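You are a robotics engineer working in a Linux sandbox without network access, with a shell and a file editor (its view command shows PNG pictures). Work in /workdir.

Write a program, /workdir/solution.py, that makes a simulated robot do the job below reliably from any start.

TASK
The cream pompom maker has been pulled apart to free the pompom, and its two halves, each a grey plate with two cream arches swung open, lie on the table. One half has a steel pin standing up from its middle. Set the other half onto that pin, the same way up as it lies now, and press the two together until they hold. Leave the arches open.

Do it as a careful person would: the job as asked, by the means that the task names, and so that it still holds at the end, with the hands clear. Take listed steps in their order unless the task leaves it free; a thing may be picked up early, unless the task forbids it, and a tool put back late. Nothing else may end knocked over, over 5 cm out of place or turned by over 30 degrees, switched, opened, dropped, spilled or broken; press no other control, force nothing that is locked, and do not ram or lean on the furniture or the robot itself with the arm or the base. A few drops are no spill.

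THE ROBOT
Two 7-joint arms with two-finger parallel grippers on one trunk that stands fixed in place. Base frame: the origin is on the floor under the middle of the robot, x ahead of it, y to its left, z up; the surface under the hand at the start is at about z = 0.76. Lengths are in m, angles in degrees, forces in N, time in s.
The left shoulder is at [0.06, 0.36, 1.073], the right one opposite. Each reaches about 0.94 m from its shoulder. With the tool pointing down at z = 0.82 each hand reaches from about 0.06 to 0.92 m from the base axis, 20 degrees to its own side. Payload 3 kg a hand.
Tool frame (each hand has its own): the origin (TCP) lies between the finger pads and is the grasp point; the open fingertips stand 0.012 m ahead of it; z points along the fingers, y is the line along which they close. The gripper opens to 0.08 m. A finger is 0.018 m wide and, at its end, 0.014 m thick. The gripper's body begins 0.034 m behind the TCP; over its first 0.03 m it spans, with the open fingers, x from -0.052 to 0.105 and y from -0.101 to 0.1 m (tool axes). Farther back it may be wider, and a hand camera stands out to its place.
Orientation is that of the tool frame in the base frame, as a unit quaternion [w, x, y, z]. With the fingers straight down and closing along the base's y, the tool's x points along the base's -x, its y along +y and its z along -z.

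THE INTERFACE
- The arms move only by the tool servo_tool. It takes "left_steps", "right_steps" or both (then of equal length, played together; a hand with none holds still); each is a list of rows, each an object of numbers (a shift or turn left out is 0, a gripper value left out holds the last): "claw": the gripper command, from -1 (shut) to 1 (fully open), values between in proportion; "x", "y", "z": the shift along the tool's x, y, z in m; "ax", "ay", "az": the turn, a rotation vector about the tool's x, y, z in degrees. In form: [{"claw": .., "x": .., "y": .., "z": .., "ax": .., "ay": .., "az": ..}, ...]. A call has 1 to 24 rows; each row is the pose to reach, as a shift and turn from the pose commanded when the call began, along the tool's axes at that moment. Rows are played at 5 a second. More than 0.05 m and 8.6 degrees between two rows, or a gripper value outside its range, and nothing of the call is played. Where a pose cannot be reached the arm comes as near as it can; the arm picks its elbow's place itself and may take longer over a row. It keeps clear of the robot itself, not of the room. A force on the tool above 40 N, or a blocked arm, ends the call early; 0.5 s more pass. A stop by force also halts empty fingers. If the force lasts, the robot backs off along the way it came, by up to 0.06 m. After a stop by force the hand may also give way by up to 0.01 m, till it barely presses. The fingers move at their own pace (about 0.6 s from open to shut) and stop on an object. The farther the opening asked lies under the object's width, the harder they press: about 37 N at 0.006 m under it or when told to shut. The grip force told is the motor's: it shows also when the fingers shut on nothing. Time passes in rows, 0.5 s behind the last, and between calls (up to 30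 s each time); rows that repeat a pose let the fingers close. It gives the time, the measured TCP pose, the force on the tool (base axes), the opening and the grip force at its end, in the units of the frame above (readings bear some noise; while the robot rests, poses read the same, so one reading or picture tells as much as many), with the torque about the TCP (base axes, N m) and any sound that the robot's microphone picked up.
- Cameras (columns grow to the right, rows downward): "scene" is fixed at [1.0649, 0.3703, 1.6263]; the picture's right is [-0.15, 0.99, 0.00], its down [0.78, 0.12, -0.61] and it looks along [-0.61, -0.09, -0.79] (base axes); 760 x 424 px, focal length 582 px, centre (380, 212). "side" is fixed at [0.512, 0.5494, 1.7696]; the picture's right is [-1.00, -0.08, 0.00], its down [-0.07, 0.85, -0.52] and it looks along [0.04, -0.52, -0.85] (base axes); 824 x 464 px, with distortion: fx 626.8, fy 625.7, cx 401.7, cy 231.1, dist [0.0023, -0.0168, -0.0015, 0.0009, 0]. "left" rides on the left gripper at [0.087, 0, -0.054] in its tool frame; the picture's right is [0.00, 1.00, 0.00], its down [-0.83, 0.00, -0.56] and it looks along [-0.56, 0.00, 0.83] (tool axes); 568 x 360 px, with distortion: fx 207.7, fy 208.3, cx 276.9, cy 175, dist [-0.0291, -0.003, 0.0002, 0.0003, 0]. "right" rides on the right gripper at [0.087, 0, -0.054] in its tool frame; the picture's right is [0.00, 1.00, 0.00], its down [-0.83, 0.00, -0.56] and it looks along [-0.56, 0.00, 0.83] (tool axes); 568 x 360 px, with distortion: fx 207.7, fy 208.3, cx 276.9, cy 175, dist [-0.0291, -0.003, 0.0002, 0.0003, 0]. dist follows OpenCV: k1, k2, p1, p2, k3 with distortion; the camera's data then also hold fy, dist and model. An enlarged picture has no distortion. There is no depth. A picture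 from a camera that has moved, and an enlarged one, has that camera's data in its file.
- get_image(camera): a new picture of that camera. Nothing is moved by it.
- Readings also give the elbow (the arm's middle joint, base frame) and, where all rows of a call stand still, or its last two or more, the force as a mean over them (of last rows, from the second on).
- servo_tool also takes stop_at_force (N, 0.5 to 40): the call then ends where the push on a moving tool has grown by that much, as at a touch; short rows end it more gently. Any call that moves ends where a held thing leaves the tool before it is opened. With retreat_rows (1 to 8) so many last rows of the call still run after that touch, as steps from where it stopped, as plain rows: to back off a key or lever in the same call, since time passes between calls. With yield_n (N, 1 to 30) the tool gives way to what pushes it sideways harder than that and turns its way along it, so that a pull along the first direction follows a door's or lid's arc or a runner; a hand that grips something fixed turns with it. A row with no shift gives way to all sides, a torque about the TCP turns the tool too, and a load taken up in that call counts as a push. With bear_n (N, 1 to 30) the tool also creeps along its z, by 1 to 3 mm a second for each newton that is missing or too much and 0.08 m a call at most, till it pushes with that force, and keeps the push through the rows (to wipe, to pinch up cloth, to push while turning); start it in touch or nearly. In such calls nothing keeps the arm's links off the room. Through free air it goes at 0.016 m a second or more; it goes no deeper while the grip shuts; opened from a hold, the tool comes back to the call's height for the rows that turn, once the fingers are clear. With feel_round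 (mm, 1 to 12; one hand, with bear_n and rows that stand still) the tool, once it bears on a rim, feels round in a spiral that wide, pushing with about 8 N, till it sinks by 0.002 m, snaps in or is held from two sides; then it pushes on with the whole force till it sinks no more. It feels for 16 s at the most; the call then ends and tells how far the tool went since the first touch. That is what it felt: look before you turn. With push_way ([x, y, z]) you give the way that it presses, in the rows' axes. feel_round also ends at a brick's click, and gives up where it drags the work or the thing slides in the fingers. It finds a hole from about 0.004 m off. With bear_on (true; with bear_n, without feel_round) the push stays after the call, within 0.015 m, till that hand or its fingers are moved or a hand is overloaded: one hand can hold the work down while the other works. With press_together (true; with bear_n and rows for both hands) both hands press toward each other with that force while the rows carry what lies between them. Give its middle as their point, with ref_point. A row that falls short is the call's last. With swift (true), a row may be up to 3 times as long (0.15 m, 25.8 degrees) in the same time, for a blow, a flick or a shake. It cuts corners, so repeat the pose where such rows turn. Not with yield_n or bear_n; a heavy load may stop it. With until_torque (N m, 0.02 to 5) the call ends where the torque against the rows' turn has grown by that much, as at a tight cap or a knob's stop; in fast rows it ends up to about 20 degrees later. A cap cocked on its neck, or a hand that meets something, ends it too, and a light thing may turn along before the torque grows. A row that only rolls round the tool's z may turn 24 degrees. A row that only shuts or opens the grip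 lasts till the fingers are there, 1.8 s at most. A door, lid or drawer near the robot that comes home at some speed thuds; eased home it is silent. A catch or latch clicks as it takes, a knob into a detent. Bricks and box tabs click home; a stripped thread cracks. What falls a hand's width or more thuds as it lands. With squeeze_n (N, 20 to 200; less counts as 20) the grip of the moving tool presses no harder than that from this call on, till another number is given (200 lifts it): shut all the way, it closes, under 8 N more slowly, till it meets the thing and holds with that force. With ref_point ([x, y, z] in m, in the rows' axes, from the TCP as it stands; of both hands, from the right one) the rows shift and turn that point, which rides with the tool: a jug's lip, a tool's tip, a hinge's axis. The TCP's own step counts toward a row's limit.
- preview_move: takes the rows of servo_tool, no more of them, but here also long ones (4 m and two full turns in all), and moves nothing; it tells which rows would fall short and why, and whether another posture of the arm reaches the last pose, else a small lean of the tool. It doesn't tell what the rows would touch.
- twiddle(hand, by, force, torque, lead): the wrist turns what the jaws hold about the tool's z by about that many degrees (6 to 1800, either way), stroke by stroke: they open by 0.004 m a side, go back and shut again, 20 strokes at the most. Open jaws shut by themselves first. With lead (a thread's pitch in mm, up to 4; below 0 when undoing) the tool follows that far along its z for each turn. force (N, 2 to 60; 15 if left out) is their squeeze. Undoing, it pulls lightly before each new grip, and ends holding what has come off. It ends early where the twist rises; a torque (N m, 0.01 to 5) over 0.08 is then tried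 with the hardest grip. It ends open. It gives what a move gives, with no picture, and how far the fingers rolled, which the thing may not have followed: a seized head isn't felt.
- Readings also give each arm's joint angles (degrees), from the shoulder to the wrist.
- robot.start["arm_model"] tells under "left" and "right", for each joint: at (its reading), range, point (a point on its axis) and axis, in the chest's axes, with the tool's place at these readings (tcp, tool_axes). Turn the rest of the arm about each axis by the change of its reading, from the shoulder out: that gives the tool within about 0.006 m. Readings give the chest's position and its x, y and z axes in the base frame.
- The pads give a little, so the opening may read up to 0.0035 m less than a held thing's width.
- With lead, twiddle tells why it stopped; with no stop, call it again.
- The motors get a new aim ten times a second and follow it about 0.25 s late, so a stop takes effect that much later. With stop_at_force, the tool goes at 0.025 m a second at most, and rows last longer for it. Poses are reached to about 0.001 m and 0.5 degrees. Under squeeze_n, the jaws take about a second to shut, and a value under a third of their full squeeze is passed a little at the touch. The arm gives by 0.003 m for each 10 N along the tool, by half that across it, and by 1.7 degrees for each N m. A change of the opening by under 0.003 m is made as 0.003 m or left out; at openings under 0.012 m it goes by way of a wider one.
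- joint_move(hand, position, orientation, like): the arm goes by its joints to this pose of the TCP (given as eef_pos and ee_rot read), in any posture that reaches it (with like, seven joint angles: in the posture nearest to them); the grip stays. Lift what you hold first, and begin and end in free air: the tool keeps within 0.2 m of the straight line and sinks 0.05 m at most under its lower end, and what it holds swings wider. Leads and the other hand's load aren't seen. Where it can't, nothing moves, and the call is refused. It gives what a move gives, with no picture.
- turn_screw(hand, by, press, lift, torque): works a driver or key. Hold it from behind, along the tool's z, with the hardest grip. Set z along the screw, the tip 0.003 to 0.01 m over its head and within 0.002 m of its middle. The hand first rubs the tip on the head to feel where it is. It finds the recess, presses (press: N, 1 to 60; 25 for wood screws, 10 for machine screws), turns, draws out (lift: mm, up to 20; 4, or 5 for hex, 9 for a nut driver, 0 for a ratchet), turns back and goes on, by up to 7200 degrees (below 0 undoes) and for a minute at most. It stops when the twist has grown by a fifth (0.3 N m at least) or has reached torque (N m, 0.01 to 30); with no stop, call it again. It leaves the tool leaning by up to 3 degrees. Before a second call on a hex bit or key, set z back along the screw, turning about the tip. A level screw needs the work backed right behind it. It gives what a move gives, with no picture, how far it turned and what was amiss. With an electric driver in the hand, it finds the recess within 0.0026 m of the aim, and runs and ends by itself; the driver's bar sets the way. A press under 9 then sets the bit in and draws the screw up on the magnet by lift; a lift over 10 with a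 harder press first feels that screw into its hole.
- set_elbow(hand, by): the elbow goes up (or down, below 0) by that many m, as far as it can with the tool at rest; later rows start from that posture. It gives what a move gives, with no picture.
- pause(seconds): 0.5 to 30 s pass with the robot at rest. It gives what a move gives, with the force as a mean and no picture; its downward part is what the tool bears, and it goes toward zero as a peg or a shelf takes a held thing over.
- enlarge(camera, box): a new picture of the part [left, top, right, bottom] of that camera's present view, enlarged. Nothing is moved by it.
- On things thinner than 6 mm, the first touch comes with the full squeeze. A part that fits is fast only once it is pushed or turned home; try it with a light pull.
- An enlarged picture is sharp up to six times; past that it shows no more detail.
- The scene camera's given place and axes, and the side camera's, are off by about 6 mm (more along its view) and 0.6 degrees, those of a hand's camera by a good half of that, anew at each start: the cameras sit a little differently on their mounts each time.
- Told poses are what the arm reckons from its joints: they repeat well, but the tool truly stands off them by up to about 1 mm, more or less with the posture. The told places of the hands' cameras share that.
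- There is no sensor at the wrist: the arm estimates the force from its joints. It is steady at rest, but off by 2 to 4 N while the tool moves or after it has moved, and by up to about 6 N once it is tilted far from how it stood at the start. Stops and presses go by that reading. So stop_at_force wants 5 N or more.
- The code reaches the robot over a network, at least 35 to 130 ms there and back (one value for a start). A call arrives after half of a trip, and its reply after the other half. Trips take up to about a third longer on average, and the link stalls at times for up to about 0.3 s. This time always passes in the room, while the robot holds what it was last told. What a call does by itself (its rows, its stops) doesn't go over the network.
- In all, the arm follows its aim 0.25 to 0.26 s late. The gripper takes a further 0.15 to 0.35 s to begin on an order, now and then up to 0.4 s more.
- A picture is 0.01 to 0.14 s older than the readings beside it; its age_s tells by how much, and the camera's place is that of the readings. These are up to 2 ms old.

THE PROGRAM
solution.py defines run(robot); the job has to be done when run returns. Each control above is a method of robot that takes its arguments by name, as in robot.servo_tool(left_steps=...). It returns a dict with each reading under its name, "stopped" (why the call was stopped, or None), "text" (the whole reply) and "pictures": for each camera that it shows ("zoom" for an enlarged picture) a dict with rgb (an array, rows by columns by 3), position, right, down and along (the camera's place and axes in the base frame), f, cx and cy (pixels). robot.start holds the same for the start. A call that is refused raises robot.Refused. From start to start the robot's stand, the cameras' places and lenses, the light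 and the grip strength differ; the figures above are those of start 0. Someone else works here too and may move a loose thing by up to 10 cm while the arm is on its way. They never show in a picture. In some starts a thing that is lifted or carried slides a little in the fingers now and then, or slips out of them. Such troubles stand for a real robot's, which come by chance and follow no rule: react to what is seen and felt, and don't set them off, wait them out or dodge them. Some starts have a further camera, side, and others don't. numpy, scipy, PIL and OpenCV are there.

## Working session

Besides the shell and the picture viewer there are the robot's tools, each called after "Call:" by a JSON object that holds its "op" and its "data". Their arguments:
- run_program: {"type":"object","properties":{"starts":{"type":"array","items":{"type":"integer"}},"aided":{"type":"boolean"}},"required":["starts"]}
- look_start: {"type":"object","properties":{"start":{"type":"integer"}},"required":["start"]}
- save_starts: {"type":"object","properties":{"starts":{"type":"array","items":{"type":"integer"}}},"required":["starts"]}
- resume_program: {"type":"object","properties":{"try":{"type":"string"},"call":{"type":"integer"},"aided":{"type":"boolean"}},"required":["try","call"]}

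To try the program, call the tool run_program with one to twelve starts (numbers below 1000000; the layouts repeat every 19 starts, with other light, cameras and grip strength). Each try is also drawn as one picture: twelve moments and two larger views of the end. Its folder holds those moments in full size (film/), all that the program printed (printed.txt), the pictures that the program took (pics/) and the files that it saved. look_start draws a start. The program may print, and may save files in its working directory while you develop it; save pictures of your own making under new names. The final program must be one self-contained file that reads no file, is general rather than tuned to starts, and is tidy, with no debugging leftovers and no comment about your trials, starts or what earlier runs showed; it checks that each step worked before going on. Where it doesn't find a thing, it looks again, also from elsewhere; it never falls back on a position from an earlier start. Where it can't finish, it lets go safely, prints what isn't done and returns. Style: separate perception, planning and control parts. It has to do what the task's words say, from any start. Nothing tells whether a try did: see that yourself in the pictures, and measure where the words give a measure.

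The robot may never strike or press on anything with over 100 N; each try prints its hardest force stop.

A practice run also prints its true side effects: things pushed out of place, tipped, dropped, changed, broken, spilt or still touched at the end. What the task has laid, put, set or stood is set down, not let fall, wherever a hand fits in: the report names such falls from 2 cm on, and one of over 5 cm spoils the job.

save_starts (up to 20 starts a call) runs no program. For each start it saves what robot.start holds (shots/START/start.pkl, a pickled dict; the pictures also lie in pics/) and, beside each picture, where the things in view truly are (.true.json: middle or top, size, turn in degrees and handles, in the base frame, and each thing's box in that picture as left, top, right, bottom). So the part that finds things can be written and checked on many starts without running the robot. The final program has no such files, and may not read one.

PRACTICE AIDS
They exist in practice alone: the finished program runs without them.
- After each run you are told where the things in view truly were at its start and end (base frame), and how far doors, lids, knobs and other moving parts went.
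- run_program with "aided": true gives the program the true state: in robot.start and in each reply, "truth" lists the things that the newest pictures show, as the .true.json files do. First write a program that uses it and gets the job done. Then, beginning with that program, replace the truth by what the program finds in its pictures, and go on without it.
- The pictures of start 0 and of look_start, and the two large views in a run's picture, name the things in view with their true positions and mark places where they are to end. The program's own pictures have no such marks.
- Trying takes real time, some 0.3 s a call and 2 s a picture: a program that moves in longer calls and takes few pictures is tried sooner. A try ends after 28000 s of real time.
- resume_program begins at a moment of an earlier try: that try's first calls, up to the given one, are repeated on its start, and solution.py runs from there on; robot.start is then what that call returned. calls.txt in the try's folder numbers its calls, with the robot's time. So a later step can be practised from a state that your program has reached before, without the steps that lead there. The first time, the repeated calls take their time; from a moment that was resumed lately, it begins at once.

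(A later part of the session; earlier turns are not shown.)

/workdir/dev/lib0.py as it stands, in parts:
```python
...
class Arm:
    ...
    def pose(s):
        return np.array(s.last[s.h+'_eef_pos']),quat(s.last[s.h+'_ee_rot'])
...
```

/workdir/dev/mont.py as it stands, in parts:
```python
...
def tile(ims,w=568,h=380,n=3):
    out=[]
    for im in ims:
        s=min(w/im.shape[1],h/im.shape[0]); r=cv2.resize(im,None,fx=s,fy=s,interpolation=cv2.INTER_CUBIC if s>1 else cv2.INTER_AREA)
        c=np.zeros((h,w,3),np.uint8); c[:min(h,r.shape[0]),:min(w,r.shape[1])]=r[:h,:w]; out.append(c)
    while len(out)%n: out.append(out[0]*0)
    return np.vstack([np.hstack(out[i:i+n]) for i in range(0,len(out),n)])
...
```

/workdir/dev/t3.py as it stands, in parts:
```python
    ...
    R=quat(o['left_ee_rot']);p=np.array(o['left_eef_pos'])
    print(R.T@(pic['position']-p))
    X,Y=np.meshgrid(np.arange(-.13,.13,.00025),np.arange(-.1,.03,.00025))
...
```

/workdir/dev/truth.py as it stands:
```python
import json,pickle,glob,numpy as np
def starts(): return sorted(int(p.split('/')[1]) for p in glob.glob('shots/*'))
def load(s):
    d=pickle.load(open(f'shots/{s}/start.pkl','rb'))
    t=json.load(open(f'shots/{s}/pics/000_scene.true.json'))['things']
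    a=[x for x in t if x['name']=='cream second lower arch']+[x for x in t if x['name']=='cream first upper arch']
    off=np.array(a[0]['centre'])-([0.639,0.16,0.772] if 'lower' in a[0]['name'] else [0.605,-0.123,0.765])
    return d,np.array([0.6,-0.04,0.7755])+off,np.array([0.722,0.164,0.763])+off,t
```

View /workdir/view/a.png

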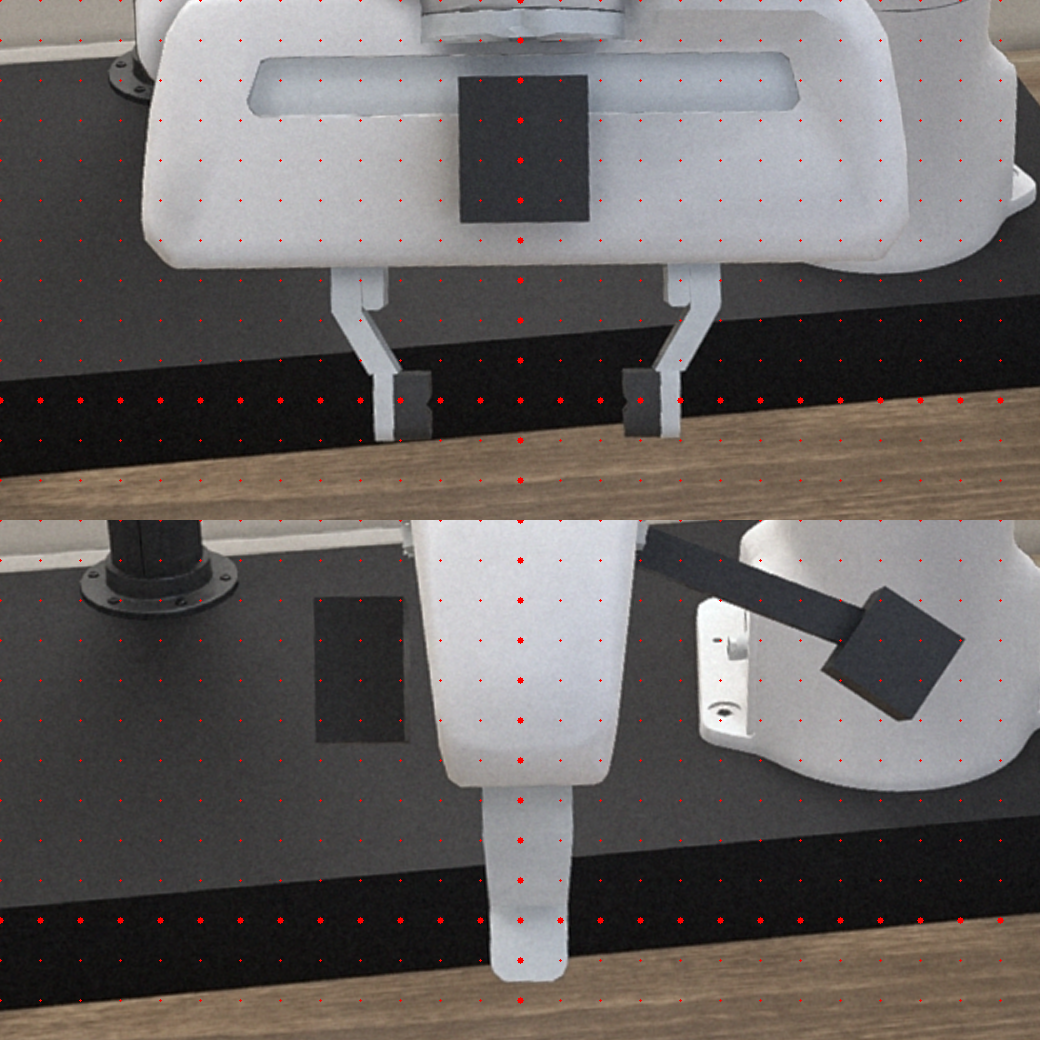

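```bash
cd /workdir; mkdir -p src; cat > src/p1.py <<'E'
"""Joins the two halves of the cream pompom maker.

One hand looks at both halves, takes the loose one by the rim of its plate,
lines its hub up with the pin by sight, presses it home and tries the joint
with a light pull.

Parts: geometry, perception, planning, control, the job.
Lengths are in m, angles in degrees, forces in N.
"""
import itertools
from dataclasses import dataclass

import cv2
import numpy as np
from scipy.optimize import least_squares
from scipy.spatial.transform import Rotation

# =============================================================================
# Geometry
# =============================================================================

MM = 0.001
UP = np.array([0.0, 0.0, 1.0])
TABLE = 0.76


def turn(vector):
    """The rotation matrix of a rotation vector."""
    return Rotation.from_rotvec(vector, degrees=True).as_matrix()


def turn_of(matrix):
    """The rotation vector of a rotation matrix."""
    return Rotation.from_matrix(matrix).as_rotvec(degrees=True)


def wrap(angle, period=360.0):
    return (angle + period / 2) % period - period / 2


def ring(radius, count, centre=(0.0, 0.0, 0.0)):
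    angles = np.linspace(0, 2 * np.pi, count, endpoint=False)
    return radius * np.c_[np.cos(angles), np.sin(angles), np.zeros(count)] + centre


def corners(box):
    return np.array(list(itertools.product(*box)))


@dataclass
class Pose:
    axes: np.ndarray
    origin: np.ndarray

    def __matmul__(self, other):
        return Pose(self.axes @ other.axes, self.place(other.origin))

    def place(self, points):
        return np.asarray(points) @ self.axes.T + self.origin

    def inverse(self):
        return Pose(self.axes.T, -self.axes.T @ self.origin)

    def shifted(self, by):
        return Pose(self.axes, self.origin + by)

    def turned(self, vector):
        return Pose(turn(vector) @ self.axes, self.origin)

    @property
    def heading(self):
        return np.degrees(np.arctan2(self.axes[1, 0], self.axes[0, 0]))

    @property
    def slant(self):
        return np.degrees(np.arccos(np.clip(self.axes[2, 2], -1, 1)))


def level_pose(origin, heading):
    return Pose(turn(UP * heading), np.array(origin, float))


# A half's frame: origin in the middle of its disc's top face, x along its bar, z up.
DISC_RADIUS = 24 * MM
HINGE = 42.5 * MM
LOOSE, PINNED = "loose half", "half with the pin"
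DISC_HEIGHT = {LOOSE: 15.5 * MM, PINNED: 3.0 * MM}   # lying on the table
HUB_DEPTH = 15.5 * MM                                # the loose half's hub under its disc
PIN_HEIGHT = 23.5 * MM                               # the pin's tip over its disc
SEATED_GAP = 29.3 * MM                               # disc to disc, pressed home
LOOSE_LIMBS = np.array([                             # the bar, the arches and their tabs
    [(-48, 48), (-8, 8), (-3, 1)],
    [(37, 140), (-14, 5), (-16, -2)], [(-140, -37), (-5, 14), (-16, -2)],
    [(52, 118), (0, 30), (-16, -4)], [(-118, -52), (-30, 0), (-16, -4)]]) * MM

FINGERS_DOWN = np.diag([-1.0, 1.0, -1.0])
CAMERA_ON_TOOL = np.array([0.087, 0.0, -0.054])


def gripper_boxes(opening):
    """The fingers, body, back box and camera as boxes in the tool frame."""
    half = opening / 2 / MM
    boxes = [[(-23, 23), (-101, 101), (-100, -34)],
             [(-52, -28), (-17, 17), (-82, -44)],
             [(74, 111), (-17, 17), (-84, -49)]]
    for side in (-1, 1):
        boxes.append([(-9, 9), sorted((side * half, side * (half + 14))), (-10, 12)])
        boxes.append([(-11, 11), sorted((side * (half + 6), side * (half + 25))), (-34, -10)])
    return np.array(boxes) * MM


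# =============================================================================
# Perception
# =============================================================================

class View:
    """A picture with its camera; mount corrects the camera's told place."""

    def __init__(self, picture, mount=None):
        self.rgb = np.ascontiguousarray(picture["rgb"])
        axes = np.column_stack([picture[key] for key in ("right", "down", "along")])
        self.told = Pose(Rotation.from_matrix(axes).as_matrix(), np.array(picture["position"], float))
        self.camera = self.told if mount is None else self.told @ mount
        self.focal = np.array([picture["f"], picture.get("fy", picture["f"])])
        self.centre = np.array([picture["cx"], picture["cy"]])
        self.distortion = picture.get("dist", np.zeros(5))
        self.usable = np.ones(self.rgb.shape[:2], np.float32)
        root = cv2.GaussianBlur(np.sqrt(self.rgb.astype(np.float32) / 255), (0, 0), 1.0)
        grey = root.mean(axis=2)
        self.tones = np.dstack([grey, 3 * (root[..., 0] - root[..., 2]), 3 * (root[..., 1] - grey)])

    def project(self, points):
        local = (np.asarray(points) - self.camera.origin) @ self.camera.axes
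        flat = np.clip(local[..., :2] / np.maximum(local[..., 2:], 1e-3), -1.9, 1.9)
        x, y = flat[..., 0], flat[..., 1]
        k1, k2, p1, p2, k3 = self.distortion
        r2 = np.minimum(x * x + y * y, 4.0)
        gain = 1 + r2 * (k1 + r2 * (k2 + r2 * k3))
        bent = np.stack([x * gain + 2 * p1 * x * y + p2 * (r2 + 2 * x * x),
                         y * gain + 2 * p2 * x * y + p1 * (r2 + 2 * y * y)], axis=-1)
        return bent * self.focal + self.centre

    def sample(self, image, points):
        """The image's values at a two-dimensional array of points."""
        pixels = self.project(points).astype(np.float32)
        return cv2.remap(image, pixels[..., 0], pixels[..., 1], cv2.INTER_LINEAR)

    def blind(self, outlines):
        """Leaves out what lies behind these convex bodies, each given by points."""
        for points in outlines:
            hull = cv2.convexHull(np.round(self.project(points)).astype(np.int32))
            cv2.fillConvexPoly(self.usable, hull, 0.0)


def plane_grid(xs, ys, height=0.0):
    x, y = np.meshgrid(xs, ys)
    return np.dstack([x, y, np.full_like(x, height)])


# ---- Overview: where on the table could a half be, and what stands in the way

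MAP_STEP = 2 * MM
MAP_X, MAP_Y = np.arange(0.25, 1.10, MAP_STEP), np.arange(-0.70, 0.70, MAP_STEP)


@dataclass
class Spot:
    place: np.ndarray
    heading: float
    score: float


@dataclass
class Lump:
    centre: np.ndarray
    radius: float


def table_contrast(view, height):
    """Maps of how much warmer, greener and lighter each place is than the wood round it."""
    grid = plane_grid(MAP_X, MAP_Y, height)
    seen = view.sample(view.usable, grid) > 0.99
    colours = view.sample(view.rgb, grid)
    if seen.any():
        colours[~seen] = np.median(colours[seen], axis=0)
    wood = cv2.medianBlur(colours, 81)
    smooth = cv2.GaussianBlur(colours.astype(np.float32), (0, 0), 0.7)
    red, green, blue = np.moveaxis(np.log((smooth + 4) / (wood + 4.0)), 2, 0) * seen
    return red - blue, green - (red + blue) / 2, (red + green + blue) / 3


def spots_in(view):
    """Grey discs of the right size, scored by a bar and a cream arch at either end."""
    warm, green, light = table_contrast(view, TABLE + 10 * MM)
    grey = np.exp(-((warm + 0.27) / 0.14) ** 2 - ((green + 0.02) / 0.06) ** 2 - (light / 0.7) ** 4)
    cream = (np.clip(green / 0.03, 0, 1) * np.clip(light / 0.25, 0, 1)
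             * np.exp(-((warm + 0.05) / 0.22) ** 4 - (green / 0.14) ** 4))
    radius = np.hypot(*np.mgrid[-20:21, -20:21]) * MAP_STEP
    inside, outside = radius < 22 * MM, (radius > 30 * MM) & (radius < 38 * MM)
    discs = cv2.filter2D(grey, -1, inside / inside.sum() - outside / outside.sum())
    peaks = (discs == cv2.dilate(discs, np.ones((21, 21)))) & (discs > 0.2)

    bar = np.array([(x, y, 0) for x in range(26, 40, 2) for y in (-3, 0, 3)]) * MM
    arch = np.vstack([ring(r * MM, 24)[:11] for r in (17, 23, 29)]) + np.array([85, -6, 0]) * MM
    headings = np.arange(0.0, 180.0, 3.0)
    turns = turn(np.outer(headings, UP))

    def cover(image, place, points):
        at = ((np.einsum("hij,nj->hni", turns, points)[..., :2] + place
               - (MAP_X[0], MAP_Y[0])) / MAP_STEP).astype(np.float32)
        return cv2.remap(image, at[..., 0], at[..., 1], cv2.INTER_LINEAR).mean(axis=1)

    spots = []
    for row, column in zip(*np.nonzero(peaks)):
        place = np.array([MAP_X[column], MAP_Y[row]])
        bars = sum(cover(grey, place, side * bar) for side in (-1, 1)) / 2
        arches = sum(cover(cream, place, side * arch) for side in (-1, 1)) / 2
        best = np.argmax(bars + 2 * arches)
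        score = (discs[row, column] + 0.5 * bars[best]) * (0.1 + arches[best])
        spots.append(Spot(place, headings[best], score))
    return spots


def find_spots(views):
    """The likely places of the halves in all these views, best first."""
    merged = []
    for spot in sorted((s for view in views for s in spots_in(view)), key=lambda s: -s.score):
        same = [other for other in merged if np.linalg.norm(other.place - spot.place) < 0.035]
        if same:
            same[0].score += 0.3 * spot.score
        else:
            merged.append(spot)
    return sorted((spot for spot in merged if spot.score > 0.04), key=lambda s: -s.score)


def find_lumps(view):
    """Strongly coloured things, such as the pompom, each as a ball on the table."""
    height = TABLE + 28 * MM
    warm, green, _ = table_contrast(view, height)
    foreign = ((np.abs(warm) > 0.6) | (np.abs(green) > 0.3)).astype(np.uint8)
    foreign = cv2.morphologyEx(foreign, cv2.MORPH_CLOSE, np.ones((3, 3)))
    depth = cv2.distanceTransform(foreign, cv2.DIST_L2, 5) * MAP_STEP
    count, labels = cv2.connectedComponents((depth > 12 * MM).astype(np.uint8))
    lumps = []
    for label in range(1, count):
        radius = depth[labels == label].max()
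        rows, columns = np.nonzero((labels == label) & (depth > 0.6 * radius))
        lumps.append(Lump(np.array([MAP_X[columns].mean(), MAP_Y[rows].mean(), height]), radius))
    return lumps


# ---- Close view: the exact pose of a half from the edges of its plate

def circle_edges(centre, radius, outward=1):
    return ring(radius, 24, centre), outward * ring(1.0, 24)


def disc_edges():
    """Points on the six holes and the scalloped rim, with normals that leave the plate."""
    def rim(angles):
        radius = DISC_RADIUS - 0.9 * MM * (1 - np.abs(np.cos(6 * angles)))
        return (radius * np.array([np.cos(angles), np.sin(angles), 0 * angles])).T

    edges = [circle_edges(16.8 * MM * np.array([np.cos(a), np.sin(a), 0]), 3.36 * MM, -1)
             for a in np.radians([50, 90, 130, 230, 270, 310])]
    angles = np.array([lobe + off for lobe in range(0, 360, 30) for off in (-10, -6, -2, 2, 6, 10)])
    angles = np.radians(angles[np.abs(wrap(angles, 180)) > 24])
    along = rim(angles + 1e-4) - rim(angles - 1e-4)
    edges.append((rim(angles), np.cross(along / np.linalg.norm(along, axis=1)[:, None], UP)))
    return edges


def bar_edges():
    xs = np.arange(25, 38, 1.0)
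    return [(np.c_[sx * xs, sy * (6.75 - 0.09 * (xs - 23)), 0 * xs] * MM,
             np.tile([sx * 0.09, sy * 0.996, 0.0], (len(xs), 1))) for sx in (-1, 1) for sy in (-1, 1)]


def hinge_edges(height, *radii):
    return [circle_edges((side * HINGE, 0, height), radius) for side in (-1, 1) for radius in radii]


def joined(edges):
    return tuple(np.vstack(part) for part in zip(*edges))


PLATE = joined(disc_edges() + bar_edges())
DISC = joined(disc_edges())
HINGES = {LOOSE: joined(hinge_edges(0.9 * MM, 2.48 * MM)),
          PINNED: joined(hinge_edges(13.45 * MM, 1.93 * MM))}
OUTLINE = {kind: joined([DISC, edges]) for kind, edges in HINGES.items()}
FREE = np.zeros(6)


def edge_field(view, points, blur):
    """Edge directions over a grid of points, as doubled angles that fade where edges are weak."""
    usable = cv2.erode(view.sample(view.usable, points), np.ones((5, 5)), borderValue=0)
    tones = cv2.GaussianBlur(view.sample(view.tones, points), (0, 0), blur)
    gx, gy = cv2.Sobel(tones, -1, 1, 0), cv2.Sobel(tones, -1, 0, 1)
    xx, yy, xy = (gx * gx).sum(axis=2), (gy * gy).sum(axis=2), (gx * gy).sum(axis=2)
    floor = np.median((xx + yy)[usable > 0.99]) if (usable > 0.99).any() else 1.0
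    weight = (usable > 0.99) / (xx + yy + floor + 1e-6)
    return np.dstack([(xx - yy) * weight, 2 * xy * weight]).astype(np.float32), usable > 0.99


def edge_pattern(step, half_x, half_y):
    points, normals = PLATE
    pattern = np.zeros((2 * half_y + 1, 2 * half_x + 1, 2), np.float32)
    columns, rows = np.round(points[:, :2] / step).astype(int).T + np.array([[half_x], [half_y]])
    np.add.at(pattern, (rows, columns), np.c_[normals[:, 0] ** 2 - normals[:, 1] ** 2,
                                              2 * normals[:, 0] * normals[:, 1]])
    return pattern / len(points)


def slide_to_match(view, pose, reach):
    """Slides a plate in its own plane to where its edges match best; gives score and pose."""
    step, half_x, half_y = 0.5 * MM, 80, 52
    spare = int(reach / step)
    grid = plane_grid(np.arange(-half_x - spare, half_x + spare + 1) * step,
                      np.arange(-half_y - spare, half_y + spare + 1) * step)
    field, _ = edge_field(view, pose.place(grid), 1.3)
    scores = cv2.matchTemplate(field, edge_pattern(step, half_x, half_y), cv2.TM_CCORR)
    _, score, _, (column, row) = cv2.minMaxLoc(scores)
    return score, pose.shifted(pose.axes @ np.array([column - spare, row - spare, 0]) * step)


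def nearest_edges(view, pose, edges, reach):
    """Looks along each normal for an edge; gives its pixel, the normal there and a found flag."""
    points, normals = edges
    tangents = np.cross(UP, normals)
    offsets = np.linspace(-reach, reach, 31)
    lines = points[:, None] + normals[:, None] * offsets[None, :, None]
    profile = sum(view.sample(view.tones, pose.place(lines + tangents[:, None] * aside))
                  for aside in (-0.2 * MM, 0, 0.2 * MM))
    slope = np.linalg.norm(profile[:, 2:] - profile[:, :-2], axis=2)
    before, middle, after = slope[:, :-2], slope[:, 1:-1], slope[:, 2:]
    merit = (middle > before) * (middle >= after) * middle * np.exp(-1.4 * (offsets[2:-2] / reach) ** 2)
    pick = np.arange(len(points)), merit.argmax(axis=1)
    curve = np.minimum(before[pick] - 2 * middle[pick] + after[pick], -1e-9)
    offset = offsets[2:-2][pick[1]] + (offsets[1] - offsets[0]) * 0.5 * (before[pick] - after[pick]) / curve
    found = (merit[pick] > 0) & (view.sample(view.usable, pose.place(lines)).min(axis=1) > 0.99)
    along = view.project(pose.place(points + 0.1 * MM * tangents)) - view.project(pose.place(points))
    across = along[:, ::-1] * (1, -1) / np.maximum(np.linalg.norm(along, axis=1), 1e-9)[:, None]
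    return view.project(pose.place(points + normals * (offset * found)[:, None])), across, found


def fit_edges(view, pose, edges, reaches, stiffness=FREE):
    """Draws the pose onto the picture's edges.

    stiffness holds it to where it began, in pixels for each degree of turn and mm of shift.
    """
    def moved(change):
        return pose.turned(change[:3]).shifted(change[3:] * MM)

    change = np.zeros(6)
    pixels_per_m = view.focal[0] / np.linalg.norm(pose.origin - view.camera.origin)
    for reach in reaches:
        pixels, across, found = nearest_edges(view, moved(change), edges, reach)
        noise = max(0.4, reach * pixels_per_m / 6)

        def misfit(trial):
            miss = ((view.project(moved(trial).place(edges[0])) - pixels) * across).sum(axis=1)[found]
            softened = np.sign(miss) * noise * np.sqrt(np.log1p((miss / noise) ** 2))
            return np.r_[softened, trial * stiffness, (trial - change) * 0.3]

        change = least_squares(misfit, change, method="lm", max_nfev=80).x
    return moved(change)


def support(view, pose, edges):
    """How well the picture's edges run along the model's, up to 1, and the share in sight."""
    points, normals = edges
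    step = 0.25 * MM
    tangents = np.cross(UP, normals)

    def tones(shift):
        return view.sample(view.tones, pose.place(points + shift)[None])[0]

    seen = np.minimum(*(view.sample(view.usable, pose.place(points + side * 2 * MM * normals)[None])[0]
                        for side in (-1, 1))) > 0.99
    if not seen.any():
        return 0.0, 0.0
    across = ((tones(step * normals) - tones(-step * normals)) ** 2).sum(axis=1)
    along = ((tones(step * tangents) - tones(-step * tangents)) ** 2).sum(axis=1)
    beside = ((tones(-5 * step * normals) - tones(-3 * step * normals)) ** 2).sum(axis=1)
    agreement = (across - along - beside) / (across + along + beside + 1e-5)
    return agreement[seen].mean(), seen.mean()


@dataclass
class Half:
    kind: str
    pose: Pose
    quality: float


GOOD_FIT = 0.45
WIDE = np.array([2.0, 1.5, 1.0, 0.7]) * MM
NARROW = np.array([1.2, 0.8, 0.6, 0.5]) * MM


def fit_half(view, guesses, reach, kind=None, stiffness=FREE):
    """The half that is near one of the guessed poses, or None."""
    matches = sorted((slide_to_match(view, guess, reach) for guess in guesses), key=lambda m: -m[0])
    best = None
    for _, start in matches[:4]:
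        rough = fit_edges(view, start, DISC, WIDE, np.maximum(stiffness, 0.5))
        start = rough if stiffness is FREE else start
        fits = {k: fit_edges(view, start, OUTLINE[k], np.r_[WIDE[:2], NARROW], stiffness)
                for k in ([kind] if kind else OUTLINE)}
        seen_as = max(fits, key=lambda k: support(view, fits[k], HINGES[k])[0])
        quality, in_sight = support(view, fits[seen_as], DISC)
        if in_sight > 0.15 and quality > (best.quality if best else GOOD_FIT):
            best = Half(seen_as, fits[seen_as], quality)
        if best and best.quality > 0.7:
            break
    return best


def variations(pose, twists=(0,), heights=(0,), slants=()):
    """The pose twisted in its plane, raised, and slanted eight ways by each of the slants."""
    tips = [np.zeros(3)] + [tip for slant in slants for tip in ring(slant, 8)]
    return [Pose(turn(tip) @ pose.axes @ turn(UP * twist), pose.origin + UP * height)
            for tip in tips for twist in twists for height in heights]
E
cat > dev/tcoarse.py <<'E'
import sys,time;sys.path[:0]=['dev','src']
from p1 import *
import truth
np.set_printoptions(precision=3,suppress=True,linewidth=200)
for s in truth.starts():
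    d,U,L,t=truth.load(s); t0=time.time()
    views=[View(p) for c,p in d['pictures'].items() if c!='side' or len(sys.argv)>1]
    sp=find_spots(views)
    out=[]
    for x in sp:
        for n,T,h in (('U',U,90),('L',L,1)):
            e=np.linalg.norm(x.place-T[:2])
            if e<0.03: out.append(f'{n} {x.score:.2f} e{e*1000:.0f} h{wrap(x.heading-h,180):.0f}'); break
        else: out.append(f'?? {x.score:.2f} {x.place}')
    print(s,f'{time.time()-t0:.1f}s',' | '.join(out))
E
python3 dev/tcoarse.py
```

```text
0 0.5s U 1.29 e4 h0 | L 1.06 e7 h-1 | ?? 0.28 [0.644 0.436] | ?? 0.23 [0.884 0.178] | ?? 0.23 [ 0.814 -0.322] | ?? 0.23 [ 0.66  -0.616] | ?? 0.19 [ 0.662 -0.564] | ?? 0.18 [0.602 0.476] | ?? 0.16 [0.756 0.472] | ?? 0.16 [0.944 0.312] | ?? 0.16 [1.1   0.402] | ?? 0.14 [0.992 0.596] | ?? 0.13 [ 0.942 -0.142] | ?? 0.13 [0.702 0.468] | ?? 0.12 [ 0.912 -0.438] | ?? 0.11 [ 0.872 -0.662] | ?? 0.11 [ 0.55  -0.408] | ?? 0.11 [0.596 0.616] | ?? 0.10 [0.924 0.224] | ?? 0.10 [0.25  0.186] | ?? 0.09 [1.    0.638] | ?? 0.09 [ 0.702 -0.66 ] | ?? 0.09 [1.066 0.362] | ?? 0.09 [ 0.906 -0.7  ] | ?? 0.08 [ 0.922 -0.174] | ?? 0.08 [0.64  0.594] | ?? 0.07 [0.25  0.004] | ?? 0.07 [0.612 0.516] | ?? 0.07 [ 0.974 -0.654] | ?? 0.06 [ 0.938 -0.258] | ?? 0.06 [ 0.25  -0.204] | ?? 0.06 [0.914 0.384] | ?? 0.06 [ 0.25  -0.426] | ?? 0.06 [ 0.866 -0.7  ] | ?? 0.06 [ 0.25  -0.316] | ?? 0.05 [1.032 0.496] | ?? 0.05 [1.054 0.414] | ?? 0.05 [ 0.732 -0.7  ]
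1 0.4s U 1.60 e20 h0 | L 0.91 e10 h2 | ?? 0.27 [ 1.064 -0.63 ] | ?? 0.23 [0.678 0.584] | ?? 0.22 [ 0.99  -0.182] | ?? 0.20 [ 1.024 -0.598] | ?? 0.19 [ 0.604 -0.458] | ?? 0.18 [ 0.904 -0.054] | ?? 0.14 [ 0.668 -0.634] | ?? 0.13 [ 0.852 -0.06 ] | ?? 0.13 [ 1.024 -0.016] | ?? 0.12 [0.664 0.43 ] | ?? 0.10 [1.002 0.026] | ?? 0.10 [ 0.718 -0.612] | ?? 0.10 [0.85  0.434] | ?? 0.10 [1.04  0.468] | ?? 0.10 [ 0.752 -0.044] | ?? 0.09 [0.902 0.428] | ?? 0.09 [0.752 0.424] | ?? 0.08 [ 0.982 -0.29 ] | ?? 0.08 [0.25  0.016] | ?? 0.07 [ 0.85  -0.126] | ?? 0.06 [ 0.974 -0.328] | ?? 0.06 [1.1   0.442] | ?? 0.05 [ 1.04  -0.336] | ?? 0.05 [1.064 0.17 ] | ?? 0.05 [ 1.07  -0.194]
2 0.4s U 1.44 e9 h0 | L 0.85 e15 h2 | ?? 0.39 [0.728 0.57 ] | ?? 0.28 [0.796 0.54 ] | ?? 0.26 [0.922 0.514] | ?? 0.25 [0.916 0.006] | ?? 0.23 [0.366 0.352] | ?? 0.23 [0.342 0.302] | ?? 0.23 [ 1.056 -0.7  ] | ?? 0.22 [0.856 0.518] | ?? 0.20 [ 0.89  -0.558] | ?? 0.20 [ 0.946 -0.7  ] | ?? 0.19 [0.86  0.006] | ?? 0.18 [ 0.748 -0.588] | ?? 0.18 [0.778 0.06 ] | ?? 0.17 [ 0.782 -0.036] | ?? 0.17 [ 1.026 -0.186] | ?? 0.16 [ 0.784 -0.48 ] | ?? 0.15 [0.76  0.014] | ?? 0.14 [0.828 0.556] | ?? 0.14 [0.79  0.106] | ?? 0.13 [1.07  0.448] | ?? 0.13 [ 0.882 -0.488] | ?? 0.11 [ 0.65  -0.458] | ?? 0.11 [ 0.796 -0.428] | ?? 0.10 [ 0.762 -0.54 ] | ?? 0.09 [0.714 0.42 ] | ?? 0.09 [1.032 0.022] | ?? 0.09 [ 1.018 -0.288] | ?? 0.08 [ 0.94  -0.514] | ?? 0.08 [ 0.794 -0.7  ] | ?? 0.07 [ 0.85 -0.45] | ?? 0.07 [ 0.926 -0.03 ] | ?? 0.07 [0.984 0.356] | ?? 0.07 [ 0.858 -0.064] | ?? 0.07 [ 0.39  -0.512] | ?? 0.06 [ 1.1 -0.7] | ?? 0.06 [ 0.398 -0.668] | ?? 0.05 [1.05  0.196] | ?? 0.05 [0.25  0.002] | ?? 0.04 [ 0.372 -0.572]
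3 0.4s U 1.53 e6 h0 | L 1.02 e13 h-1 | ?? 0.44 [1.048 0.208] | ?? 0.31 [0.938 0.462] | ?? 0.26 [0.888 0.458] | ?? 0.25 [1.054 0.488] | ?? 0.25 [0.904 0.08 ] | ?? 0.23 [1.068 0.084] | ?? 0.21 [ 0.942 -0.672] | ?? 0.19 [ 0.664 -0.57 ] | ?? 0.18 [ 0.938 -0.144] | ?? 0.17 [0.814 0.064] | ?? 0.15 [ 0.898 -0.014] | ?? 0.15 [ 0.858 -0.49 ] | ?? 0.14 [ 0.266 -0.362] | ?? 0.13 [0.89  0.046] | ?? 0.13 [0.986 0.122] | ?? 0.12 [ 0.852 -0.7  ] | ?? 0.11 [0.608 0.48 ] | ?? 0.10 [1.1   0.258] | ?? 0.10 [1.072 0.418] | ?? 0.09 [0.624 0.602] | ?? 0.09 [ 0.93  -0.264] | ?? 0.09 [ 0.986 -0.58 ] | ?? 0.09 [0.572 0.476] | ?? 0.08 [1.008 0.086] | ?? 0.07 [0.25  0.352] | ?? 0.07 [0.32  0.286] | ?? 0.07 [0.286 0.458] | ?? 0.07 [ 0.3   -0.168] | ?? 0.07 [0.25 0.26] | ?? 0.07 [ 0.25  -0.164] | ?? 0.06 [1.1   0.032] | ?? 0.06 [0.25  0.478] | ?? 0.06 [1.026 0.51 ] | ?? 0.06 [0.25 0.53] | ?? 0.04 [ 0.252 -0.224]
4 0.4s U 1.39 e2 h0 | L 1.01 e8 h-1 | ?? 0.30 [ 0.992 -0.042] | ?? 0.23 [ 0.88  -0.378] | ?? 0.22 [ 0.98  -0.186] | ?? 0.21 [ 0.942 -0.502] | ?? 0.21 [0.964 0.44 ] | ?? 0.20 [ 0.842 -0.414] | ?? 0.19 [0.908 0.134] | ?? 0.18 [0.298 0.058] | ?? 0.18 [1.    0.524] | ?? 0.18 [0.938 0.472] | ?? 0.16 [0.342 0.048] | ?? 0.16 [ 0.886 -0.442] | ?? 0.15 [0.884 0.028] | ?? 0.15 [0.656 0.432] | ?? 0.14 [ 0.61 -0.46] | ?? 0.13 [ 0.25  -0.336] | ?? 0.13 [ 0.75 -0.7 ] | ?? 0.12 [1.056 0.444] | ?? 0.12 [1.074 0.306] | ?? 0.12 [ 0.902 -0.042] | ?? 0.12 [ 0.726 -0.626] | ?? 0.12 [1.1  0.34] | ?? 0.11 [0.956 0.182] | ?? 0.10 [ 0.97  -0.092] | ?? 0.09 [0.952 0.368] | ?? 0.09 [0.394 0.362] | ?? 0.08 [ 0.996 -0.328] | ?? 0.08 [ 0.85 -0.7 ] | ?? 0.08 [0.464 0.286] | ?? 0.07 [0.286 0.368] | ?? 0.07 [1.02  0.442] | ?? 0.07 [0.67  0.562] | ?? 0.07 [ 0.922 -0.7  ] | ?? 0.07 [0.464 0.14 ] | ?? 0.06 [ 0.976 -0.296] | ??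 0.06 [0.432 0.344] | ?? 0.05 [0.676 0.622] | ?? 0.05 [ 1.016 -0.268] | ?? 0.04 [1.1   0.698] | ?? 0.04 [ 1.026 -0.7  ]
5 0.4s U 1.34 e3 h0 | L 0.89 e4 h2 | ?? 0.45 [0.732 0.582] | ?? 0.26 [1.034 0.284] | ?? 0.24 [0.77  0.032] | ?? 0.21 [0.882 0.106] | ?? 0.17 [ 1.03  -0.026] | ?? 0.17 [ 1.05  -0.194] | ?? 0.16 [ 0.774 -0.006] | ?? 0.16 [0.856 0.542] | ?? 0.15 [ 0.874 -0.542] | ?? 0.14 [ 0.65  -0.468] | ?? 0.14 [ 0.862 -0.472] | ?? 0.12 [ 0.774 -0.438] | ?? 0.11 [0.724 0.428] | ?? 0.11 [ 0.744 -0.606] | ?? 0.10 [ 0.77  -0.564] | ?? 0.09 [ 1.044 -0.304] | ?? 0.08 [ 0.86  -0.084] | ?? 0.07 [ 0.81  -0.458] | ?? 0.07 [1.1   0.652] | ?? 0.07 [ 0.4   -0.358] | ?? 0.07 [ 0.332 -0.382] | ?? 0.06 [1.036 0.45 ] | ?? 0.06 [ 0.922 -0.052] | ?? 0.06 [0.362 0.224] | ?? 0.06 [0.36  0.054] | ?? 0.05 [ 0.364 -0.646]
6 0.4s U 1.56 e2 h0 | L 1.20 e9 h-1 | ?? 0.35 [0.87  0.102] | ?? 0.22 [ 0.94  -0.146] | ?? 0.21 [0.964 0.49 ] | ?? 0.20 [0.9   0.148] | ?? 0.19 [ 0.848 -0.44 ] | ?? 0.18 [0.996 0.102] | ?? 0.18 [ 0.562 -0.402] | ?? 0.18 [0.96  0.152] | ?? 0.17 [1.014 0.51 ] | ?? 0.14 [ 0.418 -0.31 ] | ?? 0.14 [0.928 0.06 ] | ?? 0.14 [ 1.064 -0.484] | ?? 0.13 [ 0.658 -0.578] | ?? 0.13 [ 0.704 -0.694] | ?? 0.12 [0.61  0.478] | ?? 0.12 [ 0.66  -0.634] | ?? 0.12 [ 1.022 -0.606] | ?? 0.12 [ 0.876 -0.678] | ?? 0.11 [0.626 0.624] | ?? 0.11 [ 0.94  -0.286] | ?? 0.11 [1.1   0.498] | ?? 0.11 [1.1   0.046] | ?? 0.10 [0.97  0.614] | ?? 0.10 [0.874 0.66 ] | ?? 0.10 [1.036 0.27 ] | ?? 0.10 [0.988 0.018] | ?? 0.09 [0.932 0.008] | ?? 0.09 [0.924 0.636] | ?? 0.09 [ 0.412 -0.536] | ?? 0.09 [1.014 0.06 ] | ?? 0.08 [ 0.404 -0.352] | ?? 0.08 [ 0.944 -0.52 ] | ?? 0.08 [ 0.846 -0.386] | ?? 0.08 [0.322 0.092] | ?? 0.07 [0.942 0.12 ] | ?? 0.07 [0.35  0.396] | ?? 0.07 [ 0.354 -0.35 ] | ?? 0.07 [ 0.986 -0.67 ] | ?? 0.06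 [ 0.974 -0.556] | ?? 0.06 [ 0.328 -0.41 ] | ?? 0.06 [1.1   0.298] | ?? 0.06 [0.906 0.698] | ?? 0.05 [0.408 0.356] | ?? 0.05 [0.412 0.296] | ?? 0.05 [0.414 0.21 ] | ?? 0.05 [1.1   0.348] | ?? 0.04 [1.072 0.696]
7 0.4s U 1.13 e8 h0 | L 0.78 e11 h-4 | ?? 0.21 [0.912 0.496] | ?? 0.20 [ 0.622 -0.544] | ?? 0.20 [0.928 0.058] | ?? 0.18 [0.864 0.056] | ?? 0.15 [0.672 0.57 ] | ?? 0.14 [ 0.714 -0.616] | ?? 0.14 [ 0.602 -0.464] | ?? 0.14 [0.66 0.41] | ?? 0.14 [ 0.968 -0.186] | ?? 0.11 [ 0.92 -0.59] | ?? 0.10 [ 0.976 -0.314] | ?? 0.10 [ 0.976 -0.644] | ?? 0.09 [0.332 0.312] | ?? 0.09 [1.024 0.434] | ?? 0.08 [ 1.018 -0.048] | ?? 0.07 [0.418 0.33 ] | ?? 0.07 [0.308 0.244] | ?? 0.07 [ 0.918 -0.052] | ?? 0.07 [0.374 0.426] | ?? 0.06 [1.028 0.128] | ?? 0.06 [0.97  0.466] | ?? 0.06 [1.094 0.466] | ?? 0.06 [0.876 0.1  ] | ?? 0.06 [0.418 0.464] | ?? 0.06 [ 0.848 -0.7  ] | ?? 0.04 [1.1   0.184]
8 0.4s U 1.11 e8 h0 | L 0.88 e12 h-1 | ?? 0.23 [0.946 0.008] | ?? 0.23 [0.942 0.526] | ?? 0.23 [1.062 0.008] | ?? 0.19 [0.728 0.568] | ?? 0.19 [1.022 0.1  ] | ?? 0.19 [ 1.054 -0.188] | ?? 0.18 [ 0.926 -0.526] | ?? 0.16 [0.904 0.502] | ?? 0.16 [1.068 0.136] | ?? 0.15 [ 0.928 -0.484] | ?? 0.14 [0.928 0.08 ] | ?? 0.13 [1.004 0.51 ] | ?? 0.13 [0.716 0.41 ] | ?? 0.12 [ 0.774 -0.628] | ?? 0.12 [ 0.66  -0.468] | ?? 0.10 [ 0.392 -0.266] | ?? 0.10 [0.396 0.638] | ?? 0.10 [ 1.048 -0.3  ] | ?? 0.10 [ 0.776 -0.558] | ?? 0.09 [0.438 0.574] | ?? 0.09 [ 1.1  -0.66] | ?? 0.09 [ 0.376 -0.088] | ?? 0.08 [ 1.006 -0.038] | ?? 0.07 [1.1   0.442] | ?? 0.06 [ 0.978 -0.566] | ?? 0.06 [1.054 0.508] | ?? 0.05 [0.346 0.004] | ?? 0.05 [ 0.348 -0.31 ] | ?? 0.05 [ 0.37 -0.38] | ?? 0.04 [ 0.362 -0.192]
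9 0.4s U 1.45 e6 h-3 | L 0.95 e12 h-1 | ?? 0.32 [0.962 0.49 ] | ?? 0.29 [0.926 0.59 ] | ?? 0.21 [ 0.94 -0.14] | ?? 0.20 [0.932 0.524] | ?? 0.19 [0.842 0.578] | ?? 0.18 [ 0.554 -0.412] | ?? 0.15 [0.838 0.018] | ?? 0.13 [1.016 0.576] | ?? 0.12 [0.882 0.02 ] | ?? 0.12 [0.854 0.064] | ?? 0.12 [0.872 0.54 ] | ?? 0.12 [ 0.854 -0.474] | ?? 0.11 [ 0.662 -0.564] | ?? 0.11 [0.628 0.622] | ?? 0.10 [0.614 0.464] | ?? 0.10 [1.056 0.024] | ?? 0.10 [1.02  0.196] | ?? 0.09 [ 0.926 -0.266] | ?? 0.09 [1.002 0.024] | ?? 0.09 [ 0.292 -0.464] | ?? 0.09 [ 0.94  -0.054] | ?? 0.08 [0.586 0.498] | ?? 0.08 [0.928 0.638] | ?? 0.07 [ 0.282 -0.228] | ?? 0.07 [ 0.984 -0.566] | ?? 0.06 [ 0.25  -0.558] | ?? 0.06 [ 0.858 -0.662] | ?? 0.06 [1.098 0.238] | ?? 0.06 [ 0.286 -0.346] | ?? 0.06 [ 0.318 -0.266] | ?? 0.04 [ 1.1   -0.642]
10 0.4s U 1.48 e18 h0 | L 0.86 e15 h-1 | ?? 0.24 [1.1  0.22] | ?? 0.23 [ 0.606 -0.564] | ?? 0.21 [1.002 0.122] | ?? 0.18 [ 0.608 -0.458] | ?? 0.16 [0.916 0.53 ] | ?? 0.16 [ 0.992 -0.188] | ?? 0.15 [0.664 0.43 ] | ?? 0.14 [ 0.716 -0.614] | ?? 0.14 [1.022 0.568] | ?? 0.13 [0.674 0.576] | ?? 0.12 [1.046 0.466] | ?? 0.12 [0.898 0.052] | ?? 0.09 [0.25  0.386] | ?? 0.09 [0.958 0.476] | ?? 0.09 [0.964 0.034] | ?? 0.09 [ 0.992 -0.324] | ?? 0.08 [0.904 0.456] | ?? 0.08 [ 0.89  -0.488] | ?? 0.07 [ 1.026 -0.564] | ?? 0.07 [ 0.95  -0.166] | ?? 0.07 [ 0.834 -0.08 ] | ?? 0.06 [ 1.024 -0.356] | ?? 0.06 [0.828 0.464] | ?? 0.05 [ 0.93 -0.7 ] | ?? 0.05 [0.25 0.21] | ?? 0.05 [ 0.996 -0.62 ] | ?? 0.05 [0.286 0.21 ] | ?? 0.05 [0.312 0.364]
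11 0.4s U 1.31 e2 h0 | L 0.95 e16 h-1 | ?? 0.34 [1.032 0.53 ] | ?? 0.24 [0.73  0.574] | ?? 0.22 [0.896 0.572] | ?? 0.19 [ 0.808 -0.04 ] | ?? 0.18 [ 0.926 -0.024] | ?? 0.18 [ 1.026 -0.07 ] | ?? 0.18 [0.952 0.526] | ?? 0.17 [1.036 0.198] | ?? 0.16 [ 0.666 -0.438] | ?? 0.15 [1.076 0.446] | ?? 0.15 [ 0.798 -0.7  ] | ?? 0.14 [ 0.866 -0.436] | ?? 0.14 [ 1.03 -0.19] | ?? 0.14 [0.826 0.514] | ?? 0.12 [0.718 0.416] | ?? 0.12 [ 1.02  -0.308] | ?? 0.12 [ 0.81  -0.426] | ?? 0.11 [1.004 0.42 ] | ?? 0.11 [ 0.76  -0.614] | ?? 0.08 [ 0.978 -0.6  ] | ?? 0.08 [ 0.982 -0.7  ] | ?? 0.08 [ 0.394 -0.53 ] | ?? 0.07 [ 0.392 -0.412] | ?? 0.06 [ 0.422 -0.31 ] | ?? 0.06 [ 0.944 -0.152] | ?? 0.05 [ 0.736 -0.7  ] | ?? 0.05 [0.992 0.314]
12 0.4s U 1.43 e12 h0 | L 0.95 e4 h2 | ?? 0.21 [ 0.926 -0.496] | ?? 0.21 [ 0.942 -0.138] | ?? 0.20 [ 0.858 -0.434] | ?? 0.19 [0.896 0.174] | ?? 0.19 [0.936 0.21 ] | ?? 0.19 [ 0.64 -0.57] | ?? 0.18 [ 0.82  -0.352] | ?? 0.17 [ 0.552 -0.41 ] | ?? 0.17 [0.978 0.618] | ?? 0.16 [0.904 0.522] | ?? 0.15 [0.88  0.106] | ?? 0.13 [ 0.766 -0.516] | ?? 0.12 [1.1 0.4] | ?? 0.12 [ 0.936 -0.248] | ?? 0.12 [ 0.882 -0.658] | ?? 0.11 [0.628 0.638] | ?? 0.11 [0.614 0.478] | ?? 0.10 [ 0.81  -0.394] | ?? 0.10 [ 0.692 -0.586] | ?? 0.10 [ 0.812 -0.014] | ?? 0.10 [0.9   0.444] | ?? 0.10 [ 0.978 -0.65 ] | ?? 0.09 [ 0.664 -0.614] | ?? 0.09 [1.    0.522] | ?? 0.08 [ 0.89 -0.15] | ?? 0.08 [ 0.778 -0.058] | ?? 0.07 [ 0.818 -0.092] | ?? 0.07 [1.1   0.042] | ?? 0.06 [0.846 0.552] | ?? 0.05 [ 0.708 -0.7  ] | ?? 0.05 [1.1 0.5]
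13 0.4s U 1.32 e4 h0 | L 0.84 e12 h-1 | ?? 0.20 [ 0.992 -0.184] | ?? 0.19 [0.678 0.586] | ?? 0.17 [ 0.92  -0.504] | ?? 0.15 [0.664 0.432] | ?? 0.15 [0.948 0.424] | ?? 0.14 [ 0.898 -0.026] | ?? 0.13 [0.868 0.046] | ?? 0.13 [1.044 0.456] | ?? 0.13 [ 0.604 -0.462] | ?? 0.12 [ 0.654 -0.54 ] | ?? 0.12 [0.952 0.478] | ?? 0.12 [1.012 0.11 ] | ?? 0.12 [0.922 0.514] | ?? 0.12 [ 0.98  -0.024] | ?? 0.12 [0.92 0.05] | ?? 0.11 [ 0.958 -0.534] | ?? 0.10 [ 0.958 -0.076] | ?? 0.10 [ 0.718 -0.62 ] | ?? 0.09 [0.96 0.02] | ?? 0.09 [1.026 0.05 ] | ?? 0.09 [ 0.996 -0.33 ] | ?? 0.08 [ 0.998 -0.56 ] | ?? 0.08 [1.1  0.13] | ?? 0.08 [ 1.052 -0.632] | ?? 0.07 [1.1   0.206] | ?? 0.07 [0.34  0.232] | ?? 0.07 [0.32  0.398] | ?? 0.06 [0.272 0.186] | ?? 0.06 [ 1.042 -0.59 ] | ?? 0.06 [ 0.986 -0.296] | ?? 0.06 [0.28  0.296] | ?? 0.05 [1.1   0.016] | ?? 0.04 [0.25  0.486]
14 0.4s U 1.02 e4 h0 | L 0.93 e10 h2 | ?? 0.37 [0.938 0.458] | ?? 0.26 [0.734 0.572] | ?? 0.26 [0.82  0.478] | ?? 0.25 [ 0.796 -0.462] | ?? 0.22 [0.978 0.238] | ?? 0.21 [ 0.854 -0.008] | ?? 0.21 [ 0.778 -0.034] | ?? 0.18 [ 0.784 -0.616] | ?? 0.18 [ 0.802 -0.008] | ?? 0.15 [ 1.09 -0.7 ] | ?? 0.14 [0.884 0.466] | ?? 0.14 [ 0.692 -0.452] | ?? 0.14 [ 0.748 -0.474] | ?? 0.13 [ 1.038 -0.194] | ?? 0.13 [ 0.844 -0.46 ] | ?? 0.12 [ 0.738 -0.592] | ?? 0.12 [ 0.65  -0.466] | ?? 0.11 [ 0.708 -0.016] | ?? 0.10 [0.722 0.416] | ?? 0.10 [ 0.758 -0.558] | ?? 0.10 [1.098 0.456] | ?? 0.10 [1.03  0.046] | ?? 0.09 [ 1.032 -0.304] | ?? 0.09 [ 0.948 -0.042] | ?? 0.08 [1.1   0.604] | ?? 0.08 [ 0.25  -0.448] | ?? 0.08 [0.69 0.39] | ?? 0.08 [ 1.034 -0.082] | ?? 0.07 [ 0.796 -0.7  ] | ?? 0.07 [1.1   0.258] | ?? 0.07 [ 1.1   -0.014] | ?? 0.07 [ 0.884 -0.118] | ?? 0.06 [ 0.81  -0.538] | ?? 0.06 [1.05  0.456] | ?? 0.05 [1.066 0.036] | ?? 0.05 [1.1   0.352]
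15 0.4s U 1.46 e22 h0 | L 1.29 e6 h2 | ?? 0.24 [0.99  0.532] | ?? 0.23 [0.9   0.164] | ?? 0.19 [ 0.934 -0.046] | ?? 0.18 [ 0.986 -0.19 ] | ?? 0.17 [0.672 0.56 ] | ?? 0.16 [ 0.888 -0.05 ] | ?? 0.15 [ 0.608 -0.482] | ?? 0.15 [0.824 0.434] | ?? 0.15 [ 0.792 -0.04 ] | ?? 0.15 [ 0.85  -0.426] | ?? 0.14 [ 0.816 -0.556] | ?? 0.13 [0.662 0.418] | ?? 0.11 [0.882 0.418] | ?? 0.11 [0.792 0.41 ] | ?? 0.11 [1.1  0.33] | ?? 0.10 [1.1   0.454] | ?? 0.10 [ 0.25  -0.494] | ?? 0.09 [ 0.97  -0.292] | ?? 0.09 [ 0.978 -0.064] | ?? 0.09 [0.978 0.232] | ?? 0.08 [ 0.972 -0.582] | ?? 0.08 [ 0.708 -0.618] | ?? 0.08 [0.992 0.056] | ?? 0.07 [0.932 0.416] | ?? 0.07 [ 0.892 -0.118] | ?? 0.07 [ 0.32 -0.01] | ?? 0.07 [ 0.986 -0.334] | ?? 0.06 [ 0.322 -0.088] | ?? 0.05 [ 0.314 -0.15 ] | ?? 0.05 [0.334 0.082] | ?? 0.05 [ 1.052 -0.086] | ?? 0.05 [1.02  0.028] | ?? 0.05 [ 0.93  -0.698] | ?? 0.04 [0.634 0.378]
16 0.4s U 1.41 e4 h0 | L 1.12 e4 h-1 | ?? 0.33 [0.724 0.57 ] | ?? 0.29 [ 1.018 -0.516] | ?? 0.28 [ 1.1 -0.7] | ?? 0.23 [1.05  0.552] | ?? 0.21 [ 1.044 -0.196] | ?? 0.19 [0.956 0.05 ] | ?? 0.18 [0.984 0.488] | ?? 0.16 [ 1.022 -0.058] | ?? 0.15 [1.054 0.434] | ?? 0.14 [0.99  0.102] | ?? 0.14 [ 1.05  -0.558] | ?? 0.13 [1.068 0.116] | ?? 0.13 [ 0.738 -0.634] | ?? 0.12 [ 0.766 -0.61 ] | ?? 0.10 [ 0.372 -0.018] | ?? 0.10 [1.018 0.44 ] | ?? 0.09 [ 0.66  -0.456] | ?? 0.09 [ 0.928 -0.446] | ?? 0.08 [ 1.034 -0.3  ] | ?? 0.08 [0.358 0.194] | ?? 0.08 [ 0.802 -0.7  ] | ?? 0.08 [0.366 0.068] | ?? 0.07 [ 0.974 -0.02 ] | ?? 0.07 [ 0.978 -0.7  ] | ?? 0.07 [1.1   0.636] | ?? 0.07 [1.048 0.154] | ?? 0.06 [0.712 0.412] | ?? 0.06 [ 0.91 -0.7 ] | ?? 0.05 [1.1  0.21]
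17 0.4s U 1.18 e4 h0 | L 0.54 e10 h-4 | ?? 0.34 [0.95  0.556] | ?? 0.24 [0.956 0.514] | ?? 0.23 [ 0.912 -0.026] | ?? 0.23 [1.01  0.054] | ?? 0.22 [ 0.666 -0.52 ] | ?? 0.20 [0.728 0.572] | ?? 0.19 [0.358 0.044] | ?? 0.16 [ 1.044 -0.182] | ?? 0.14 [0.682 0.42 ] | ?? 0.13 [ 0.796 -0.7  ] | ?? 0.13 [0.716 0.104] | ?? 0.13 [0.896 0.528] | ?? 0.12 [1.07 0.45] | ?? 0.12 [ 0.656 -0.456] | ?? 0.11 [0.862 0.568] | ?? 0.10 [ 0.356 -0.116] | ?? 0.10 [0.958 0.052] | ?? 0.09 [0.9   0.046] | ?? 0.09 [ 1.032 -0.302] | ?? 0.08 [ 0.906 -0.452] | ?? 0.08 [0.94  0.624] | ?? 0.08 [ 1.002 -0.7  ] | ?? 0.07 [ 0.982 -0.08 ] | ?? 0.07 [ 0.77  -0.608] | ?? 0.06 [ 1.002 -0.574] | ?? 0.06 [0.362 0.44 ] | ?? 0.06 [ 0.91 -0.7 ] | ?? 0.05 [ 0.284 -0.64 ] | ?? 0.05 [1.1   0.406] | ?? 0.05 [1.03 0.56] | ?? 0.04 [1.07 0.57] | ?? 0.04 [ 0.25  -0.616]
< truncated lines 19-41 >
...?? 0.24 [0.894 0.514] | ?? 0.23 [ 1.032 -0.078] | ?? 0.19 [0.726 0.57 ] | ?? 0.18 [ 1.038 -0.19 ] | ?? 0.18 [1.1   0.176] | ?? 0.17 [ 0.872 -0.46 ] | ?? 0.16 [ 0.89  -0.574] | ?? 0.15 [ 0.836 -0.064] | ?? 0.15 [ 0.666 -0.46 ] | ?? 0.14 [ 0.974 -0.058] | ?? 0.14 [0.978 0.02 ] | ?? 0.13 [ 0.832 -0.482] | ?? 0.12 [0.352 0.31 ] | ?? 0.11 [ 1.032 -0.294] | ?? 0.10 [0.714 0.414] | ?? 0.10 [ 0.768 -0.546] | ?? 0.09 [ 0.474 -0.604] | ?? 0.09 [0.98  0.462] | ?? 0.09 [1.1   0.074] | ?? 0.09 [ 0.93  -0.058] | ?? 0.09 [1.04 0.05] | ?? 0.08 [ 1.002 -0.102] | ?? 0.07 [ 0.354 -0.228] | ?? 0.07 [ 0.43  -0.646] | ?? 0.07 [ 0.412 -0.7  ] | ?? 0.07 [0.38  0.102] | ?? 0.07 [ 0.894 -0.024] | ?? 0.06 [ 0.354 -0.172] | ?? 0.05 [0.318 0.138] | ?? 0.04 [ 0.458 -0.7  ] | ?? 0.04 [ 0.352 -0.046]
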